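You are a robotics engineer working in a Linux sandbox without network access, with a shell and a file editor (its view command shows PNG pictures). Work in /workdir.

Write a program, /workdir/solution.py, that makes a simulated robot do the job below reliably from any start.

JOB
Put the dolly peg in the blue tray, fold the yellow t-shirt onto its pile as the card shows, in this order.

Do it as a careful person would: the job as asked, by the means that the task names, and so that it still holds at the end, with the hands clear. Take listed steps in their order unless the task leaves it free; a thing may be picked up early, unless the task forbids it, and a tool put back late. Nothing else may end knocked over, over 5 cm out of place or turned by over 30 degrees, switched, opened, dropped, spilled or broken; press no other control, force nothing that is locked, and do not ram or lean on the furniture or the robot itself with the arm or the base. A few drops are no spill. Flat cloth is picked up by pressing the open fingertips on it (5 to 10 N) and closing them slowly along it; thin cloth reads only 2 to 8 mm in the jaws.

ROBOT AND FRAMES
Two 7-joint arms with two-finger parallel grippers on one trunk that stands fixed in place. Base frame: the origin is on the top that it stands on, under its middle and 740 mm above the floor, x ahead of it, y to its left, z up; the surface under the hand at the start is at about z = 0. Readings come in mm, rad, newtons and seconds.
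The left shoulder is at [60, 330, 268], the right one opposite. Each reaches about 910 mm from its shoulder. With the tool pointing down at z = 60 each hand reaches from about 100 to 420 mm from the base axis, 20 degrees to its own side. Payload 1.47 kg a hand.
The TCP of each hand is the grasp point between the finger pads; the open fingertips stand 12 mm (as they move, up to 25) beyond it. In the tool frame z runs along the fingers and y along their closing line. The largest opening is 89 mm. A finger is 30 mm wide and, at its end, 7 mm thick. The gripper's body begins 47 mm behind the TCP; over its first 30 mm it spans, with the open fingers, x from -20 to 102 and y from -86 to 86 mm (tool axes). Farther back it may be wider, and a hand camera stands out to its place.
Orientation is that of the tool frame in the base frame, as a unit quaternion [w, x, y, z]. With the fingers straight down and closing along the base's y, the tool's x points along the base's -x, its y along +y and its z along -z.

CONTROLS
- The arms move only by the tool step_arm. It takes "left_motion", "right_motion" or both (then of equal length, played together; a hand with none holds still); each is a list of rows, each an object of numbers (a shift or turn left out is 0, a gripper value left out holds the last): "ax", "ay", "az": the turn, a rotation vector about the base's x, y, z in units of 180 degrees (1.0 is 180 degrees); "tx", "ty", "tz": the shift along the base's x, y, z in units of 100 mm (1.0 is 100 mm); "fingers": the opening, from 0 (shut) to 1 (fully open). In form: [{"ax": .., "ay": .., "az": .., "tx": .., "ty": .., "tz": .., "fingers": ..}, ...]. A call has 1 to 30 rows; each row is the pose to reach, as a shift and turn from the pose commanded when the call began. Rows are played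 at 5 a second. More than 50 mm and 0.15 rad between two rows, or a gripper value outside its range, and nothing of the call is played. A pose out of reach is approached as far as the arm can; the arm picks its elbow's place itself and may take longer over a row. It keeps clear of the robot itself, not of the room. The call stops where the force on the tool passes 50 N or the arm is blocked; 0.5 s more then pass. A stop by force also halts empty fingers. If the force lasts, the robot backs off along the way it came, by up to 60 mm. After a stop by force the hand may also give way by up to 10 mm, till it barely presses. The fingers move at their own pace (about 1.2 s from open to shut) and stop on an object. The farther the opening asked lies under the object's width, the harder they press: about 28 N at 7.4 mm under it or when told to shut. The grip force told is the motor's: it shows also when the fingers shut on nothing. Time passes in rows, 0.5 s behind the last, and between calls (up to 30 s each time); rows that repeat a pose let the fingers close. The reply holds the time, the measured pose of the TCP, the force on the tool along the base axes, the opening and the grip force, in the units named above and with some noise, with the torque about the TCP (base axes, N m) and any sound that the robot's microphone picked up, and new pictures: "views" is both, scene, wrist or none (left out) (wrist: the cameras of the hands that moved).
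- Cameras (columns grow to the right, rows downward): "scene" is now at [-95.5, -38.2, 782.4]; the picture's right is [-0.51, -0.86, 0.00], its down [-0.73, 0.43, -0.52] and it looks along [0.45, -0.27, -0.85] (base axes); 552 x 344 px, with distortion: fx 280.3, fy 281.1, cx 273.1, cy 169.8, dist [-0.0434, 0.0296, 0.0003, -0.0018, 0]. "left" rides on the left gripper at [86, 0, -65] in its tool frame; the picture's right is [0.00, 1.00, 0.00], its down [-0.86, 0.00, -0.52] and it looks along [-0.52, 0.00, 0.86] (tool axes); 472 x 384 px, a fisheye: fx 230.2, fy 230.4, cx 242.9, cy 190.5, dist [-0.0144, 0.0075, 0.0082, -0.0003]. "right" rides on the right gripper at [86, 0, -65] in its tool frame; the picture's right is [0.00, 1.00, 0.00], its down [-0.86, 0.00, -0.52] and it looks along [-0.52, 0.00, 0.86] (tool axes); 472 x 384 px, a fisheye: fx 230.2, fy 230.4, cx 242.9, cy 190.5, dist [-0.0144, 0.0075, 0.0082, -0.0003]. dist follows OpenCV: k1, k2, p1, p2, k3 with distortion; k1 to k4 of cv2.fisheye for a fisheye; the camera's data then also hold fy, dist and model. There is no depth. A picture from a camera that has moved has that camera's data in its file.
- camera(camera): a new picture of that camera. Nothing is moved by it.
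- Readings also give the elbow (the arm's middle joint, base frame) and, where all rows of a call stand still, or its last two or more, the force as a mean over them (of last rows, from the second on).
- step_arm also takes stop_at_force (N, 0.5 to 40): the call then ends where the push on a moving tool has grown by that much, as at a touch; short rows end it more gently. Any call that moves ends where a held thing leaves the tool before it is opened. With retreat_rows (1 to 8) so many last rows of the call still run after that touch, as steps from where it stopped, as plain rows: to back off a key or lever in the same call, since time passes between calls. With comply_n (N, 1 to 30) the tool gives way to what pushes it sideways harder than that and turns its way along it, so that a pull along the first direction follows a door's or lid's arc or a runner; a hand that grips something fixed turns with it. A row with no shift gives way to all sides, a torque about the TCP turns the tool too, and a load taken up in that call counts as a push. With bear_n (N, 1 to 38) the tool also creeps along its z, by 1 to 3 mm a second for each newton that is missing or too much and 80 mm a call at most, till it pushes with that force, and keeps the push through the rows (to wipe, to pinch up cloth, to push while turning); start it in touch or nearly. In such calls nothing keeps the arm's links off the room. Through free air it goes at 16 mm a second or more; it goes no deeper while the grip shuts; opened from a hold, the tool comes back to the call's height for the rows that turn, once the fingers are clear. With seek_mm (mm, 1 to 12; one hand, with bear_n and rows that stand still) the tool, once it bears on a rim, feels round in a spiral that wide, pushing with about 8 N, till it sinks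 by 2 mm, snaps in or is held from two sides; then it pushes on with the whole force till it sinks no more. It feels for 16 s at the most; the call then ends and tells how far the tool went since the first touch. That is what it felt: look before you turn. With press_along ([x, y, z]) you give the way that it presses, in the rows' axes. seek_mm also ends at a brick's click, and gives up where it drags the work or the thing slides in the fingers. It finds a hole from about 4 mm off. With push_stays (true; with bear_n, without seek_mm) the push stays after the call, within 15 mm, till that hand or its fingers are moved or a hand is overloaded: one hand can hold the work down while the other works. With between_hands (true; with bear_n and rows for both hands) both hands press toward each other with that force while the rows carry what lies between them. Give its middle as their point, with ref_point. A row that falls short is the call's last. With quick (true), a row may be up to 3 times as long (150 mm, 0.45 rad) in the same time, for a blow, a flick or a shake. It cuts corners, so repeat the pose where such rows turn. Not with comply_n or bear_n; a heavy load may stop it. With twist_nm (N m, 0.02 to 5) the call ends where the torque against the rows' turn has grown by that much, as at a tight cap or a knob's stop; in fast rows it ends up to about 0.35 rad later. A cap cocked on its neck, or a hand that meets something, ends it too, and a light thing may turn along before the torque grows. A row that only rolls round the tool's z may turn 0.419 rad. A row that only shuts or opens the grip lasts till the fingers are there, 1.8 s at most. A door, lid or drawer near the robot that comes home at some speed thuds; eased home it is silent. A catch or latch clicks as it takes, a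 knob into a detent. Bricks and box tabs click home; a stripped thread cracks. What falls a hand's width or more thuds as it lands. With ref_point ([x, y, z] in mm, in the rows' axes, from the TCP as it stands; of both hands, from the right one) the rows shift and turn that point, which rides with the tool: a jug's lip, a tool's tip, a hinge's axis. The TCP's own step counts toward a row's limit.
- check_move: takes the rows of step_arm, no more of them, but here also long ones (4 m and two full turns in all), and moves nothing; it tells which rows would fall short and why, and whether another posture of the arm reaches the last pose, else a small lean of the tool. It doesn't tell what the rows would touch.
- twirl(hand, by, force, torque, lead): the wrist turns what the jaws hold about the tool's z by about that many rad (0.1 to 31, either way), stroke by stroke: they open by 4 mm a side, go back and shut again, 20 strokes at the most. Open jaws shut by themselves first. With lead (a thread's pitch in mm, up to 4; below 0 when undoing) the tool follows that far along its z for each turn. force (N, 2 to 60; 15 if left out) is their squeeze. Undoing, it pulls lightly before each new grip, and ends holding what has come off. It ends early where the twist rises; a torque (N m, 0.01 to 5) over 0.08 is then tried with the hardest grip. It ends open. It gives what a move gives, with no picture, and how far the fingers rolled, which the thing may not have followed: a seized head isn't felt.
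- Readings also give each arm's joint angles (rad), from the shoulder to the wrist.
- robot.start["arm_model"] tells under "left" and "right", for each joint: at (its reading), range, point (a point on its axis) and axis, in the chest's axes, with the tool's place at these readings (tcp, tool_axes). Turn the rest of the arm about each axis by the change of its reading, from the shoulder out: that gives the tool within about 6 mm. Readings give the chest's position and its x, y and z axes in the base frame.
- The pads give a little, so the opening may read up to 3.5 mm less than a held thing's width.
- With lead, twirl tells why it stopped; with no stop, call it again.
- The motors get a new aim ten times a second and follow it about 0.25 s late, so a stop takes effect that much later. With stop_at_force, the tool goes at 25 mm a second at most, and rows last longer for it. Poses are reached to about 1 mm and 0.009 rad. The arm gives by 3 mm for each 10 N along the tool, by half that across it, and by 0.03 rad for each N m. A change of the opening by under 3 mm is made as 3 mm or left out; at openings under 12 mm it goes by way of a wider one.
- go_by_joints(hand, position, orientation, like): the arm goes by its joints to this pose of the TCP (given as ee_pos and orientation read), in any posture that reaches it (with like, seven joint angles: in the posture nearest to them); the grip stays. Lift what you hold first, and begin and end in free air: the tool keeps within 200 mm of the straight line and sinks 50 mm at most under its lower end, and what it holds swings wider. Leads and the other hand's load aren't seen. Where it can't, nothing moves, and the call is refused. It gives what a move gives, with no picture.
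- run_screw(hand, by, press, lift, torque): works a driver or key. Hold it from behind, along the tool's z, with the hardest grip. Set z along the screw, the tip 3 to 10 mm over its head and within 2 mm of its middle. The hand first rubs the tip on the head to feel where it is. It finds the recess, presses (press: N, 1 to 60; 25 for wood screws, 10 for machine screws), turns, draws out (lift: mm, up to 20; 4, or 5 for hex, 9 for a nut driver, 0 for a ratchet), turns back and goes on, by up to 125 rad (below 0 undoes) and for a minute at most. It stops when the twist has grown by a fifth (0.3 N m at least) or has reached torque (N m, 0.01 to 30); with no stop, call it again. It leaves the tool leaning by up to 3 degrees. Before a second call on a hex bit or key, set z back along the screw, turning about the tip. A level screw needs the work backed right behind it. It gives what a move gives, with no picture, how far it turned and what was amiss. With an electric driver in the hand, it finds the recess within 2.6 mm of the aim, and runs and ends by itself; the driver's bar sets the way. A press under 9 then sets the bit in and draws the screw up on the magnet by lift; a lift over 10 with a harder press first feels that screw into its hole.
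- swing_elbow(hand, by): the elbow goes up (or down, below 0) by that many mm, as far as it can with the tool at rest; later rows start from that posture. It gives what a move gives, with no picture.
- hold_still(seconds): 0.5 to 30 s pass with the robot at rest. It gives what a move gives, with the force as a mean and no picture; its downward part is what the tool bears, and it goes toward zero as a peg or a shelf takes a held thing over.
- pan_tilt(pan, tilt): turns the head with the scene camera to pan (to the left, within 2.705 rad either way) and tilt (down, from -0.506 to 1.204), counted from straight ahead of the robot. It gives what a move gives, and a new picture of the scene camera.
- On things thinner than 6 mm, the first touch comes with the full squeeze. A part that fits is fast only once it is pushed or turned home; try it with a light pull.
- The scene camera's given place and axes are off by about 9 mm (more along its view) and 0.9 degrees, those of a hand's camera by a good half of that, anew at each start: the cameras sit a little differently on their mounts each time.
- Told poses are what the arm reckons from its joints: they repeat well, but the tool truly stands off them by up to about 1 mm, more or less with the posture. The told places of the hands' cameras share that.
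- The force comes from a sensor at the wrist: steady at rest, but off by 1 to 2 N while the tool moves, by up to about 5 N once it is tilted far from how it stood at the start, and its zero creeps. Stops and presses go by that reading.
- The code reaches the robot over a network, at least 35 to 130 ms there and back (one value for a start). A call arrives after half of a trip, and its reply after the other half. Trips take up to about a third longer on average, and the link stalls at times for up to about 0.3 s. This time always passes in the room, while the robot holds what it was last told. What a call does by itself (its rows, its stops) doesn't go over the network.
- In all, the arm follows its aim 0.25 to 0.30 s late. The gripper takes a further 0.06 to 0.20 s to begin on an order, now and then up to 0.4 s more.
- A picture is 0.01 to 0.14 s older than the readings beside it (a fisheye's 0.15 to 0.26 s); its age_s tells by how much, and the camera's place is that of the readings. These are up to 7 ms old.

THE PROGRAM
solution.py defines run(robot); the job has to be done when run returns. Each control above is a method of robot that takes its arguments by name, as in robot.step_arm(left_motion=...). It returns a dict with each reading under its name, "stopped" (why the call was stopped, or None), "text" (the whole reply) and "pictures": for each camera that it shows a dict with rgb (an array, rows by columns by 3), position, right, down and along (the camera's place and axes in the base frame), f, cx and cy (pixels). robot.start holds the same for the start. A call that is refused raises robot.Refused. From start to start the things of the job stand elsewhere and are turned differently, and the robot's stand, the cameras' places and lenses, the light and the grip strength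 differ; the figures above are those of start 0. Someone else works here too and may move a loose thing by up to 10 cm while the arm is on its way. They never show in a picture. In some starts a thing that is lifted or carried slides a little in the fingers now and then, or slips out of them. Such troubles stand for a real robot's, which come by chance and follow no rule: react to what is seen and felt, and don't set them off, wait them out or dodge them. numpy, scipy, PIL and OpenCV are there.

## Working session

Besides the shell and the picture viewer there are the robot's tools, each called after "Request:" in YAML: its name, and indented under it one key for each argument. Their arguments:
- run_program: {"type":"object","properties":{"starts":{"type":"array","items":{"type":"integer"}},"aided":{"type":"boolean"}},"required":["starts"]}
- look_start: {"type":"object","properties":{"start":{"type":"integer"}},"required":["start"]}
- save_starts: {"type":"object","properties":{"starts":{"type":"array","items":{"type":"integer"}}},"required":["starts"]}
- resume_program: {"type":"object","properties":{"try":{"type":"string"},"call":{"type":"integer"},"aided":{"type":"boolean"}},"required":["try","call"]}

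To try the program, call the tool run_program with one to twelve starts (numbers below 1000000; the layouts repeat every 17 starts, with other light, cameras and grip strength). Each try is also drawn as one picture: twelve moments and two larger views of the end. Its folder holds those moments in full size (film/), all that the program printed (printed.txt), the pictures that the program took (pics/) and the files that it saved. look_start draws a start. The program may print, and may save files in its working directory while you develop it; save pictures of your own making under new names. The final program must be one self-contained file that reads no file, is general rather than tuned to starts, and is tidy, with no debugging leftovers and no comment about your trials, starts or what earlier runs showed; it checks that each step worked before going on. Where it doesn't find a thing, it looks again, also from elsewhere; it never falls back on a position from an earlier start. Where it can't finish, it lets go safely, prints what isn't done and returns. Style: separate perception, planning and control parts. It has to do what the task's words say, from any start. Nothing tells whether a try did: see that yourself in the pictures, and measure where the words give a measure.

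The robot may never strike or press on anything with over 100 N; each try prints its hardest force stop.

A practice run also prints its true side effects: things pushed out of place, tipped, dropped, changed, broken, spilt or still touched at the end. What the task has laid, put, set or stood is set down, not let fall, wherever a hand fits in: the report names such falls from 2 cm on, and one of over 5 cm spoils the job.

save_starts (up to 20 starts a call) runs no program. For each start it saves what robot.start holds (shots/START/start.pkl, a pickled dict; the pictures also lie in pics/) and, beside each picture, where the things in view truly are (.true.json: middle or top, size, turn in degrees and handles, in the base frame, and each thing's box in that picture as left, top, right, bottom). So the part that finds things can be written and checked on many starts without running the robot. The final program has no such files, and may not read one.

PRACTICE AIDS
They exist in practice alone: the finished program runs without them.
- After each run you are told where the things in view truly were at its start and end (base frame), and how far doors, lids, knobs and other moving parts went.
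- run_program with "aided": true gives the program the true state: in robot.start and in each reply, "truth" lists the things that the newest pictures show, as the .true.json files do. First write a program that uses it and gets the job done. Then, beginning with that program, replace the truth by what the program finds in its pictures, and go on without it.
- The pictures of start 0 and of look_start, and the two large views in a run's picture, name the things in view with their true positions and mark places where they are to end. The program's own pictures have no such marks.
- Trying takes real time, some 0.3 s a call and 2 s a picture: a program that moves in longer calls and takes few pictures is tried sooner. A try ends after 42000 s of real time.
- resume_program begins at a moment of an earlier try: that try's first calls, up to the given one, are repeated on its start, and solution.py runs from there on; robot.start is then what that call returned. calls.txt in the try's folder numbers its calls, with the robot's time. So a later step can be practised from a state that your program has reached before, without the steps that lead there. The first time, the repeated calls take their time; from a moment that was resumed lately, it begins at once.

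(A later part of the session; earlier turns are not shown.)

```bash
cd /workdir; cat src/c_plan.py src/d_control.py
```

```text
# ================================================================ planning

LEVEL = np.zeros(3)
ROLL_MARGIN = 20       # the wrist can't roll its camera to within this angle of the arm's base
HEM_REACH = 805        # from the left shoulder, the farthest place to which the hem is laid


class P:
    ll, rl, gd, beta, pull, slant = 15, 0, 34, 12, 30, 10


@dataclass(frozen=True)
class Pose:
    """A hand's pose. The hand's camera sits on the side opposite to `yaw`; the jaws close across it."""
    tip: np.ndarray             # the fingertips' lowest point
    yaw: float
    lean: np.ndarray = None     # where the fingers point off the vertical, as a vector in degrees
    gap: float = None           # opening of the jaws; None keeps it

    def __post_init__(self):
        object.__setattr__(self, 'tip', np.array(self.tip, float))
        object.__setattr__(self, 'lean', LEVEL if self.lean is None else self.lean)

    def moved(self, shift, **changes):
        return replace(self, tip=self.tip + shift, **changes)


@dataclass
class Stroke:
    """One handling of the cloth: for each hand where it pinches, the legs of its way, and how it lets go."""
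    grips: dict
    legs: list
    release: dict


def view_of(place, yaw, height):
    """A pose from which the hand's camera sees a place in the clear part of its picture."""
    return Pose(place * [1, 1, 0] + (55 - 0.35 * height) * heading(yaw) + height * UP, yaw)


def far_view_of(place, shoulder, aside=0.0):
    """A pose from which the hand's camera looks straight down on a far place."""
    outward = bearing(place - shoulder)
    return Pose(Frame(place, outward).point(-45, aside, 270), outward + 180, 28 * heading(outward))


def plan_workspace(tray):
    """Where the shirt is folded: the middle of its hem, clear of the tray and within reach of both hands."""
    frame = Frame(np.array([300.0, 176.0, 0.0]), -15)
    return Frame(frame.point(0) + [max(0.0, frame.local(tray.corners)[:, 0].max() + 24), 0, 0], frame.angle)


def edge_grip(edge, outward, gather, yaw, lean=None):
    """One finger just outside the cloth's edge, the other `gather` mm inside it."""
    gap = gather + 6
    return Pose(edge * [1, 1, 0] + outward * (6 - gap / 2) + UP, yaw, lean, gap)


def sweep_off(pose, forward, gap=16, length=45):
    """Opens a little and slides on, so that the pinched edge drops flat behind the fingers."""
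    steps = ((1, 0), (2, 0), (4, 0), (0.35 * length, 0), (0.7 * length, 0), (length, 2), (length + 3, 25), (0.5 * length, 80))
    return [pose.moved(forward * ahead + UP * up, gap=gap) for ahead, up in steps]


def plan_turn_over(shirt, goal, half):
    """Lifts the shirt by one fold line and lays it face down on `goal`, which also brings that side in."""
    frame = shirt.frame
    span = shirt.shoulder - 36
    grips = {'left': Pose(frame.point(12, half + 18, 4), frame.angle + 270, gap=34),
             'right': Pose(frame.point(shirt.shoulder - 18, half + 12, 4), frame.angle + 360, 8 * frame.along, gap=30)}

    def both(left, angle, extra=0.0, tilt=0.0):
        right = left + span * heading(angle) - extra * heading(angle + 90)
        return Pose(left, angle + 270), Pose(right, angle + 360, tilt * heading(angle + 90))

    start, end = grips['left'].tip, goal.point(12, 22 - half)
    peeled = start - 110 * frame.across - 35 * frame.along + 196 * UP
    hanging = end + 380 * goal.across + 335 * UP
    swung = (peeled + hanging) / 2 * [1, 1, 0] + 30 * goal.across + 340 * UP
    lift = [both(start - 15 * frame.across + 36 * UP, frame.angle)]
    turn = [both(peeled, frame.angle + 10), both(swung, (frame.angle + 10 + goal.angle) / 2), both(hanging, goal.angle - 2)]
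    lay = [both(end + ahead * goal.across + height * UP, goal.angle, extra, tilt)
           for ahead, height, extra, tilt in ((280, 205, 0, 0), (110, 75, 8, 0), (30, 30, 14, 4), (0, 14, 16, 5))]
    legs = [dict(zip(HANDS, map(list, zip(*leg)))) for leg in (lift, turn, lay)]
    left, right = lay[-1]
    return Stroke(grips, legs, {'left': sweep_off(left, 0 * UP, 30), 'right': sweep_off(right, -goal.across, 30, 15)})


def plan_side(shirt, width):
    """Folds the far side over, by its hem corner and its sleeve tip, to leave a strip of this width."""
    frame = shirt.frame
    grips, arcs = {}, {}
    for hand, edge, gather, height, tilt in (('left', shirt.hem_corner + 15 * frame.along, 16, 16, 20),
                                             ('right', shirt.sleeve_tip - 5 * frame.along, 20, 22, 12)):
        grips[hand] = edge_grip(edge, frame.across, gather, frame.angle + 180)
        drawn = grips[hand].moved(P.pull * frame.across, gap=None)
        radius = frame.local(edge)[1] - width - 11
        arcs[hand] = [drawn.moved(8 * UP)]
        arcs[hand] += [drawn.moved(-frame.across * radius * (1 - math.cos(part * math.pi))
                                   + UP * (0.75 * radius * math.sin(part * math.pi) + height * part),
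                                   lean=tilt * part * frame.across)
                       for part in (0.14, 0.3, 0.5, 0.7, 0.86, 1.0)]
    legs = [{hand: arc[:3] for hand, arc in arcs.items()}, {hand: arc[3:] for hand, arc in arcs.items()}]
    return Stroke(grips, legs, {hand: sweep_off(arc[-1], -frame.across) for hand, arc in arcs.items()})


def hem_pose(strip, shoulders, hand, ahead, height):
    """A hand at a corner of the hem, leaning clear of the other hand, with its camera on the outside."""
    frame = strip.frame
    if hand == 'left':
        return Pose(frame.point(ahead, strip.width / 2 - 17, height), frame.angle + 270, -P.ll * frame.across)
    tip = frame.point(ahead, 17 - strip.width / 2, height)
    return Pose(tip, max(frame.angle + 85, bearing(tip - shoulders[hand]) + ROLL_MARGIN), P.rl * frame.across)


def plan_hem_lift(strip, shoulders):
    """Raises the hem by its corners and draws the strip back till its collar end is within reach of both hands."""
    grips = {hand: replace(hem_pose(strip, shoulders, hand, 9, 1), gap=30) for hand in HANDS}
    collar = strip.frame.point(strip.length, strip.width / 2)
    back = max(0.0, np.linalg.norm((collar - shoulders['left'])[:2]) - HEM_REACH)
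    legs = [{hand: [hem_pose(strip, shoulders, hand, ahead, height) for ahead, height in leg] for hand in HANDS}
            for leg in (((12, 40),), ((35 - back / 2, 80), (64 - back, 100)))]
    return Stroke(grips, legs, {})


def plan_hem_lay(strip, shoulders, collar, length):
    """Lays the raised hem toward the collar end, now at `collar`, to leave a packet of this length."""
    fold = collar - length
    reach = strip.length - length - 16
    way = ((-0.15, 0.78 * reach), (0.2, 0.75 * reach), (0.55, 0.52 * reach), (0.85, 52), (1, 30))
    leg = {hand: [hem_pose(strip, shoulders, hand, fold + part * reach, height) for part, height in way] for hand in HANDS}
    return Stroke({}, [leg], {hand: sweep_off(path[-1], strip.frame.along, 18, 28) for hand, path in leg.items()})


def plan_carry(packet, pile, slant):
    """Lifts the packet by its folded edge, turns it round and lays it on the pile, collar end first.

    The hand keeps the same slant from the pinch on, so that the packet hangs square.
    """
    frame = packet.frame
    drop = packet.length - 25

    def held(tip, yaw, forward=0.0, sideways=slant):
        return Pose(tip, yaw, forward * heading(yaw - 90) - sideways * heading(yaw))

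    skew = min(slant, 15)
    first, last = frame.angle + 90 - skew, nearest_turn(pile.frame.angle - 90, -180)
    grip = edge_grip(frame.point(0), -frame.along, P.gd, first, held(frame.origin, first, P.beta, slant - skew).lean)
    grip = grip.moved(UP * grip.gap / 2 * math.sin(math.radians(P.beta)))
    lift = [held(frame.point(15, 0, 45), first - 2, P.beta + 2, slant - skew / 2)]
    hang = [held(frame.point(30, 0, 140), first - 8, P.beta), held(frame.point(60, 0, drop + 60), first - 30, 5)]

    def over_pile(past_collar, height):
        return held(pile.frame.point(pile.length - past_collar, 0, pile.top + height), last)

    ready = over_pile(-45, drop + 25)
    for part in (0.25, 0.5, 0.75, 1):
        hang.append(held(hang[1].tip + (ready.tip - hang[1].tip) * part + 60 * heading(90) * math.sin(part * math.pi),
                         first - 30 + (last - first + 30) * part))
    lay = [over_pile(*point) for point in ((-45, drop - 25), (0, drop - 30), (drop - 60, 40), (pile.length - 22, 16))]
    legs = [{'right': leg} for leg in (lift, hang, lay)]
    return Stroke({'right': grip}, legs, {'right': sweep_off(lay[-1], -pile.frame.along, 30, 30)})


# ================================================================ control

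FINGER_REACH = 24      # the nearly shut fingertips stand this far beyond the TCP
FULL_GAP = 89
WRIST_REACH = 632      # farthest that the wrist is sent from the shoulder
WRIST_ROOM = 350       # nearest that a raised wrist is sent to it


class Arm:
    """Kinematics of one arm, in the bench frame."""

    def __init__(self, start, hand):
        model, chest = start['arm_model'][hand], np.array(start['chest position'])
        self.rest = np.array(model['at'])
        self.limits = np.array(model['range'])
        self.points = to_bench(np.array(model['point']) + chest)
        self.axes = to_bench(model['axis'])
        self.tcp = to_bench(np.array(model['tcp']) + chest)
        self.tool = BENCH.inv() * Rotation.from_matrix(np.array(model['tool_axes']).T)
        self.shoulder = np.append(self.points[0, :2], chest[2])

    def forward(self, joints):
        """TCP, tool rotation and the joints' points and axes at these joint angles."""
        turns = Rotation.from_rotvec(self.axes * (joints - self.rest)[:, None]).as_matrix()
        turn, shift, points, axes = np.eye(3), np.zeros(3), [], []
        for point, axis, own in zip(self.points, self.axes, turns):
            points.append(turn @ point + shift)
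            axes.append(turn @ axis)
            shift = shift + turn @ (point - own @ point)
            turn = turn @ own
        return turn @ self.tcp + shift, Rotation.from_matrix(turn) * self.tool, np.array(points), np.array(axes)

    def posture(self, tcp, rotation, swivel):
        """Joint angles for a tool frame, with the elbow up and the upper arm rolled by `swivel`."""
        joints = np.array([0.0, 0.2, swivel, 2.0, 0.0, 0.9, 0.0])
        here = bearing(self.forward(joints)[0] - self.shoulder)
        joints[0] = math.radians(nearest_turn(bearing(tcp - self.shoulder) - here, 0))
        left_over = (self.forward(joints)[1].inv() * rotation).as_rotvec()[2]
        joints[6] = np.clip(left_over, *self.limits[6])
        free = np.arange(7) != 2
        for _ in range(25):
            place, turn, points, axes = self.forward(joints)
            error = np.r_[(tcp - place) / 300, (rotation * turn.inv()).as_rotvec()]
            jacobian = np.vstack([np.cross(axes, place - points).T / 300, axes.T])[:, free]
            change = np.linalg.solve(jacobian.T @ jacobian + 1e-3 * np.eye(6), jacobian.T @ error)
            joints[free] += change / max(1.0, np.abs(change).max() / 0.4)
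            if np.abs(change).max() < 1e-3:
                break
        joints[6] = nearest_turn(joints[6], 0, 2 * math.pi)
        return np.clip(joints, *self.limits.T)

    def frame(self, pose):
        """TCP and rotation for a pose, leaned outward as the reach demands, or inward to keep the elbow off the wall."""
        upright = Rotation.from_euler('yz', [180, pose.yaw], degrees=True)
        wanted = Rotation.from_rotvec(np.radians(np.cross(pose.lean, UP))) * upright
        outward = np.cross(heading(bearing(pose.tip - self.shoulder)), UP)
        extra = 0
        for _ in range(70):
            rotation = Rotation.from_rotvec(math.radians(extra) * outward) * wanted
            x, y, z = rotation.as_matrix().T
            tcp = pose.tip - FINGER_REACH * z + UP * (15 * abs(x[2]) + 7 * abs(y[2]))
            wrist = tcp - 247 * z - self.shoulder
            radial = wrist - z * (wrist @ z)
            if np.linalg.norm(wrist - 76 * radial / np.linalg.norm(radial)) > WRIST_REACH:
                extra += 1
            elif np.linalg.norm(wrist[:2]) < min(WRIST_ROOM, WRIST_ROOM - 60 + 0.6 * pose.tip[2]):
                extra -= 1
            else:
                break
        return tcp, rotation


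class Rig:
    """Moves the hands and takes pictures."""

    def __init__(self, robot):
        self.robot = robot
        self.reading = robot.start
        self.arms = {hand: Arm(robot.start, hand) for hand in HANDS}
        self.poses = {}

    def width(self, hand):
        return self.reading[hand + '_width']

    def tip(self, hand):
        tcp, rotation = tool_frame(self.reading, hand)
        return tcp + rotation.apply([0, 0, FINGER_REACH])

    def _call(self, control, **arguments):
        try:
            self.reading = control(**arguments)
        except self.robot.Refused as refusal:
            raise Trouble(f'a move was refused ({refusal})')
        if self.reading['stopped']:
            raise Trouble(f'a move was stopped ({self.reading["stopped"]})')

    def _rows(self, hand, track):
        here, turned = tool_frame(self.reading, hand)
        rows = []
        for tcp, rotation, gap in track:
            shift = BENCH.apply(tcp - here) / 100
            turn = BENCH.apply((rotation * turned.inv()).as_rotvec()) / math.pi
            rows.append(dict(zip(('tx', 'ty', 'tz', 'ax', 'ay', 'az'), map(float, (*shift, *turn)))))
            if gap is not None:
                rows[-1]['fingers'] = float(gap) / FULL_GAP
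        return rows

    def _play(self, tracks, **options):
        """Plays, for each hand, a list of (tcp, rotation, gap)."""
        motions = {hand + '_motion': self._rows(hand, track) for hand, track in tracks.items()}
        self._call(self.robot.step_arm, **motions, **options)

    def _follow(self, tracks):
        """Plays long tracks in calls of 30 rows, and goes on from where a call ends early."""
        done, count, early = 0, len(next(iter(tracks.values()))), 0
        while done < count:
            part = {hand: track[done:done + 30] for hand, track in tracks.items()}
            self._play(part)
            misses = np.max([[np.linalg.norm(row[0] - tool_frame(self.reading, hand)[0]) for row in track]
                             for hand, track in part.items()], axis=0)
            if misses[-1] < 10:
                done += len(misses)
            elif early < 3:
                done, early = done + int(np.argmin(misses)) + (misses.min() < 4), early + 1
            else:
                raise Trouble('a hand could not follow its way')

    def move(self, paths, step=40.0):
        """Takes the hands together through their lists of poses, `step` mm to a row at most."""
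        frames = {hand: [tool_frame(self.reading, hand)] + [self.arms[hand].frame(pose) for pose in path]
                  for hand, path in paths.items()}
        tracks = {hand: [] for hand in paths}
        for leg in range(len(next(iter(paths.values())))):
            changes = {hand: (frame[leg + 1][0] - frame[leg][0], (frame[leg + 1][1] * frame[leg][1].inv()).as_rotvec())
                       for hand, frame in frames.items()}
            rows = max(math.ceil(max(np.linalg.norm(shift) / step, np.linalg.norm(turn) / 0.13, 1))
                       for shift, turn in changes.values())
            for hand, (shift, turn) in changes.items():
                tcp, rotation = frames[hand][leg]
                tracks[hand] += [(tcp + shift * part, Rotation.from_rotvec(turn * part) * rotation, paths[hand][leg].gap)
                                 for part in np.arange(1, rows + 1) / rows]
        self._follow(tracks)
        self.poses.update({hand: path[-1] for hand, path in paths.items()})

    def travel(self, hand, pose, swivel=0.0):
        """Takes an empty hand through free air to a pose, in a posture with the elbow up."""
        tcp, rotation = self.arms[hand].frame(pose)
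        x, y, z, w = (BENCH * rotation).as_quat().tolist()
        self._call(self.robot.go_by_joints, hand=hand, position=BENCH.apply(tcp).tolist(), orientation=[w, x, y, z],
                   like=self.arms[hand].posture(tcp, rotation, swivel).tolist())
        self.poses[hand] = pose

    def photograph(self, hand='right'):
        self._call(self.robot.hold_still, seconds=0.5)
        return self.robot.camera(camera=hand)['pictures'][hand]

    def set_gaps(self, gaps):
        self._play({hand: [(*tool_frame(self.reading, hand), gap)] for hand, gap in gaps.items()})

    def pinch(self, poses, force=7.0):
        """Presses the open fingertips on the cloth and shuts them along it."""
        self.move({hand: [pose.moved(45 * UP), pose.moved(5 * UP)] for hand, pose in poses.items()}, step=45)
        tracks = {}
        for hand, pose in poses.items():
            gaps = [pose.gap] * 5 + [gap for gap in (0.8 * pose.gap, 0.6 * pose.gap)] + [0]
            tracks[hand] = [(*tool_frame(self.reading, hand), gap) for gap in gaps]
        self._play(tracks, bear_n=force, press_along=[0, 0, -1])
```

```bash
cd /workdir; cat src/e_job.py; cat dev/dbg.py dev/ids.py dev/e7.py dev/mk.sh
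```

```text
# ================================================================ the job

PARKED = Pose((200, 480, 250), 180)
BENCH_MIDDLE = np.array([475.0, 95.0, 0.0])
OVERVIEWS = [view_of(BENCH_MIDDLE + [aside, 12, 0], 270, height) for aside, height in ((0, 320), (200, 280), (-200, 280))]


class Job:
    def __init__(self, robot):
        self.rig = Rig(robot)
        self.shoulders = {hand: arm.shoulder for hand, arm in self.rig.arms.items()}
        self.mount = np.zeros(6)

    def picture(self):
        return Picture(self.rig.photograph(), self.mount)

    def look(self, pose):
        self.rig.travel('right', pose)
        if self.rig.width('right') < FULL_GAP - 5:
            self.rig.set_gaps({'right': FULL_GAP})
        return self.picture()

    def search(self, finder, poses):
        """Looks from one pose after another till the finder has what it wants."""
        for pose in poses:
            try:
                return finder(self.look(pose))
            except NotSeen as failure:
                last = failure
        raise last

    def search_around(self, finder, place, yaw, height):
        return self.search(finder, [view_of(place, yaw, height), view_of(place, yaw - 20, height + 70),
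                                    view_of(place, 180, height + 70)])

    def calibrate(self):
        self.rig.travel('left', PARKED)
        middle = self.search(lambda picture: centre_of(spread_outline(TopView(picture, CLOTH_TOP))), OVERVIEWS)
        pictures = [self.look(view_of(middle + [0, out, 0], yaw, height))
                    for out, yaw, height in ((0, 270, 330), (20, 190, 220), (60, 110, 300))]
        self.mount = fit_mount(pictures)

    # ---------------------------------------------------------------- the peg

    def pick_peg(self, peg):
        rig = self.rig
        for _ in range(4):
            grip = Pose(peg.middle + UP * (peg.top - 13), nearest_turn(peg.frame.angle, 240, 180))
            before, peg = peg, find_peg(self.look(grip.moved(120 * UP)), peg.top - 8)
            if np.linalg.norm(peg.middle - before.middle) < 12:
                break
        grip = Pose(peg.middle + UP * (peg.top - 13), nearest_turn(peg.frame.angle, grip.yaw, 180), gap=49)
        rig.move({'right': [grip.moved(70 * UP), grip.moved(40 * UP), grip.moved(15 * UP), grip]}, step=20)
        rig.set_gaps({'right': 0})
        rig.move({'right': [grip.moved(42 * UP, gap=None)]})
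        return self.holds_peg()

    def holds_peg(self):
        return 9 < self.rig.width('right') < 22

    def place_peg(self, tray):
        rig = self.rig
        for _ in range(3):
            yaw = nearest_turn(tray.frame.angle, 265, 180)
            low = Pose(tray.middle + 50 * UP, yaw)
            rig.move({'right': [low, low.moved(20 * heading(yaw) + 60 * UP)]})
            if not self.holds_peg():
                return
            before, tray = tray, find_tray(self.picture())
            if np.linalg.norm(tray.middle - before.middle) < 15:
                break
        place = Pose(tray.middle + 9 * UP, nearest_turn(tray.frame.angle, yaw, 180))
        rig.move({'right': [place.moved(45 * UP), place.moved(20 * UP), place]}, step=20)
        rig.set_gaps({'right': 40})
        rig.move({'right': [place.moved(80 * UP)]})

    def stow_peg(self):
        for _ in range(5):
            self.tray = self.search(find_tray, OVERVIEWS)
            peg = self.search(find_peg, OVERVIEWS)
            if self.tray.distance(peg.middle) < 40:
                picture = self.look(view_of(self.tray.middle, 270, 170))
                self.tray, peg = find_tray(picture), find_peg(picture, 12)
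                if self.tray.distance(peg.corners).max() < 3:
                    return
            try:
                if self.pick_peg(peg):
                    self.place_peg(self.tray)
                    picture = self.look(view_of(self.tray.middle, 270, 170))
                    self.tray, peg = find_tray(picture), find_peg(picture, 12)
                    if self.tray.distance(peg.corners).max() < 3:
                        return
            except NotSeen:
                continue
        raise Trouble('the peg is not in the tray')

    # ---------------------------------------------------------------- the shirt

    def find_pile(self):
        rough = self.search(lambda picture: find_printed(picture, 35)[0], OVERVIEWS[1:] + OVERVIEWS[:1]).middle
        pictures = [self.look(far_view_of(rough, self.shoulders['right'], aside)) for aside in (130, 0)]
        top = height_of(pictures, [find_printed(picture, 35, rough)[1] for picture in pictures], 35)
        return replace(find_printed(pictures[-1], top - 6, rough)[0], top=top)

    def take(self, stroke, swivel=0.0):
        rig = self.rig
        for hand in ('right', 'left'):
            if hand in stroke.grips:
                rig.travel(hand, stroke.grips[hand].moved(110 * UP), swivel * (hand == 'right'))
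        rig.pinch(stroke.grips)

    def perform(self, stroke, swivel=0.0):
        rig = self.rig
        if stroke.grips:
            self.take(stroke, swivel)
        for leg in stroke.legs:
            rig.move(leg)
        if stroke.release:
            rig.move(stroke.release)
            if 'left' in stroke.release:
                rig.travel('left', PARKED)

    def turn_over(self):
        half = self.pile.width / 2 + 1
        shirt = self.search(lambda picture: find_shirt(picture, half), OVERVIEWS)
        goal = plan_workspace(self.tray)
        self.perform(plan_turn_over(shirt, goal, half))
        return Box(goal, shirt.length, 2 * half, 6)

    def fold_side(self, strip):
        middle = strip.frame.point(strip.length / 2, 75)
        shirt = self.search_around(lambda picture: find_half_folded(picture, strip, self.pile), middle, strip.frame.angle + 270, 290)
        self.perform(plan_side(shirt, strip.width))
        return replace(strip, frame=Frame(shirt.frame.point(0, strip.width / 2 + 9 + P.pull), shirt.frame.angle))

    def fold_hem(self, expected):
        strip = self.search_around(lambda picture: find_folded(picture, expected, self.pile), expected.middle, expected.frame.angle + 270, 250)
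        lift = plan_hem_lift(strip, self.shoulders)
        self.perform(lift, swivel=0.4)
        collar = min(strip.length, strip.frame.local(lift.legs[-1]['left'][-1].tip)[0] + strip.length - 64)
        length = self.pile.length + 10
        self.perform(plan_hem_lay(strip, self.shoulders, collar, length))
        return Box(Frame(strip.frame.point(collar - length), strip.frame.angle), length, strip.width, 10)

    def stack(self, expected):
        packet = self.search_around(lambda picture: find_folded(picture, expected, self.pile), expected.middle, expected.frame.angle + 270, 170)
        self.pile = self.find_pile()
        self.perform(plan_carry(packet, self.pile, P.slant))
        picture = self.look(far_view_of(self.pile.middle, self.shoulders['right']))
        return find_printed(picture, self.pile.top + 8, self.pile.middle)

    def run(self):
        self.calibrate()
        self.stow_peg()
        self.pile = self.find_pile()
        self.stack(self.fold_hem(self.fold_side(self.turn_over())))


def run(robot):
    try:
        Job(robot).run()
    except Trouble as trouble:
        print('Not done:', trouble)


# ---------------------------------------------------------------- development aids
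import builtins, pickle, time, functools, traceback
np.set_printoptions(precision=1, suppress=True, linewidth=200)
_LOG = open('log.txt', 'w'); _T0 = time.time(); _N = [0, 0]
def log(*a):
    builtins.print(*a, file=_LOG, flush=True)
_KNOWN = ('time', 'left_', 'right_', 'chest', 'head pan', 'left joints', 'right joints', 'truth')
def fmt(x):
    if isinstance(x, Frame): return 'F(%.0f,%.0f a%.1f)' % (*x.origin[:2], x.angle)
    if isinstance(x, Box): return 'Box(%s mid %s L%.0f W%.0f top%.0f)' % (fmt(x.frame), x.middle[:2].round(), x.length, x.width, x.top)
    if isinstance(x, HalfFolded): return 'Half(%s corner %s tip %s)' % (fmt(x.frame), x.frame.local(x.hem_corner).round(), x.frame.local(x.sleeve_tip).round())
    if isinstance(x, tuple): return ' '.join(map(fmt, x))
    if hasattr(x, 'frame'): return '%s %s' % (fmt(x.frame), {k: round(float(v)) for k, v in vars(x).items() if np.isscalar(v)})
    return str(x)
def note(rig, tag):
    r = rig.reading; _N[1] += 1
    log(tag, '#%d t=%.1f real=%.0f' % (_N[1], r['time'], time.time() - _T0), ' | '.join('%s %s F%s w%.1f q7=%.2f eY%.0f' % (h[0], rig.tip(h).round().astype(int), np.round(r[h + '_force']).astype(int), r[h + '_width'], r[h + '_joint angles'][6], to_bench(r[h + '_elbow'])[1]) for h in HANDS))
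    for line in r['text'].split('\n'):
        if line.strip() and not line.startswith(_KNOWN): log('     >', line[:300])
_call0 = Rig._call
def _call1(self, control, **a):
    try:
        _call0(self, control, **a)
    finally:
        if 'seconds' in a: _N[1] += 1
        else: note(self, '  ' + ('bear' if 'bear_n' in a else 'jump' if 'like' in a else 'step'))
Rig._call = _call1
def save(rig, cam, name, mount=None):
    r = rig.robot.camera(camera=cam); _N[0] += 1; _N[1] += 1
    f = '%02d_%s' % (_N[0], name)
    pickle.dump(dict(r['pictures'][cam], mount=mount, truth=r.get('truth'), reading={k: v for k, v in r.items() if k not in ('pictures', 'truth')}), open(f + '.pkl', 'wb'))
    log('    pic', f, '#%d' % _N[1])
    for t in r.get('truth') or []:
        if t['name'] == 'yellow t-shirt' and _STAGE[0] not in ('calibrate', 'stow_peg'):
            log('      truth', to_bench(t['own_corners'] + [t['neck']]).round().astype(int).tolist(), 'top', t['top_z'])
    return r['pictures'][cam]
_STAGE = ['']; _JOB = []
def _photo(self, hand='right'):
    self._call(self.robot.hold_still, seconds=0.5)
    return save(self, hand, _STAGE[0], _JOB[0].mount)
Rig.photograph = _photo
def _traced(name):
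    f = globals()[name]
    def g(*a, **k):
        try: out = f(*a, **k)
        except Exception as e:
            log('   ', name, 'FAILED', repr(e)); raise
        log('   ', name, '->', fmt(out * [1, 1, 1, 57, 57, 57] if name == 'fit_mount' else out)); return out
    globals()[name] = g
for _n in [n for n in globals() if n.startswith('find_')] + ['fit_mount', 'height_of', 'plan_workspace']: _traced(_n)
def _staged(name):
    f = getattr(Job, name)
    def g(self, *a, **k):
        _JOB[:] = [self]; _STAGE[0] = name; log('==', name, *map(fmt, a)); return f(self, *a, **k)
    setattr(Job, name, g)
for _n in ('calibrate', 'stow_peg', 'turn_over', 'fold_side', 'fold_hem', 'stack'): _staged(_n)
_move0 = Rig.move
WATCH = {}
def _move1(self, paths, *a, **k):
    _move0(self, paths, *a, **k)
    for cam in WATCH.get(_STAGE[0], ()): save(self, cam, _STAGE[0] + '_' + cam, _JOB[0].mount)
Rig.move = _move1
IDS = {(456.7, -74.5, 267.6): 0, (490.7, -24.7, 278.7): 1, (456.9, -73.1, 254.0): 2, (389.6, -38.6, 294.9): 3, (388.7, -41.6, 331.1): 4, (462.0, -29.0, 316.5): 5, (455.5, -81.4, 287.4): 6, (390.2, -32.0, 298.8): 7, (494.3, -31.6, 295.0): 8, (504.1, -10.9, 301.2): 9, (387.5, -57.3, 331.6): 10, (459.1, -63.3, 250.8): 11, (462.9, 4.7, 313.0): 12, (458.9, -58.1, 212.5): 13, (461.8, -26.6, 266.9): 14, (462.5, -8.5, 339.2): 15, (383.8, -76.9, 339.6): 16}
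def start_id(robot):
    p = np.array(robot.start["left_ee_pos"])
    return min(IDS.items(), key=lambda kv: np.linalg.norm(p - kv[0]))[1]
WATCH.update(turn_over=['scene'], fold_side=['scene'], fold_hem=['scene', 'left', 'right'], stack=['scene', 'right'])
VAR = {0: {}, 2: dict(pull=0), 3: dict(gd=24), 4: dict(pull=0, beta=0), 5: dict(ll=5), 6: dict(slant=20), 7: dict(pull=0, slant=15), 8: dict(gd=44),
       9: dict(pull=15, slant=20), 12: dict(pull=0, ll=25, rl=5), 13: dict(pull=15, beta=22), 1: dict(pull=0)}
_run0 = run
def run(robot):
    v = VAR.get(start_id(robot), {}); log('variant', start_id(robot), v)
    for k, x in v.items(): setattr(P, k, x)
    try: _run0(robot)
    except Exception: log(traceback.format_exc()); raise
#!/bin/bash
cd /workdir/dev; cat ../src/a_head.py ../src/b_percept.py ../src/c_plan.py ../src/d_control.py ../src/e_job.py "$@" > ../solution.py
```

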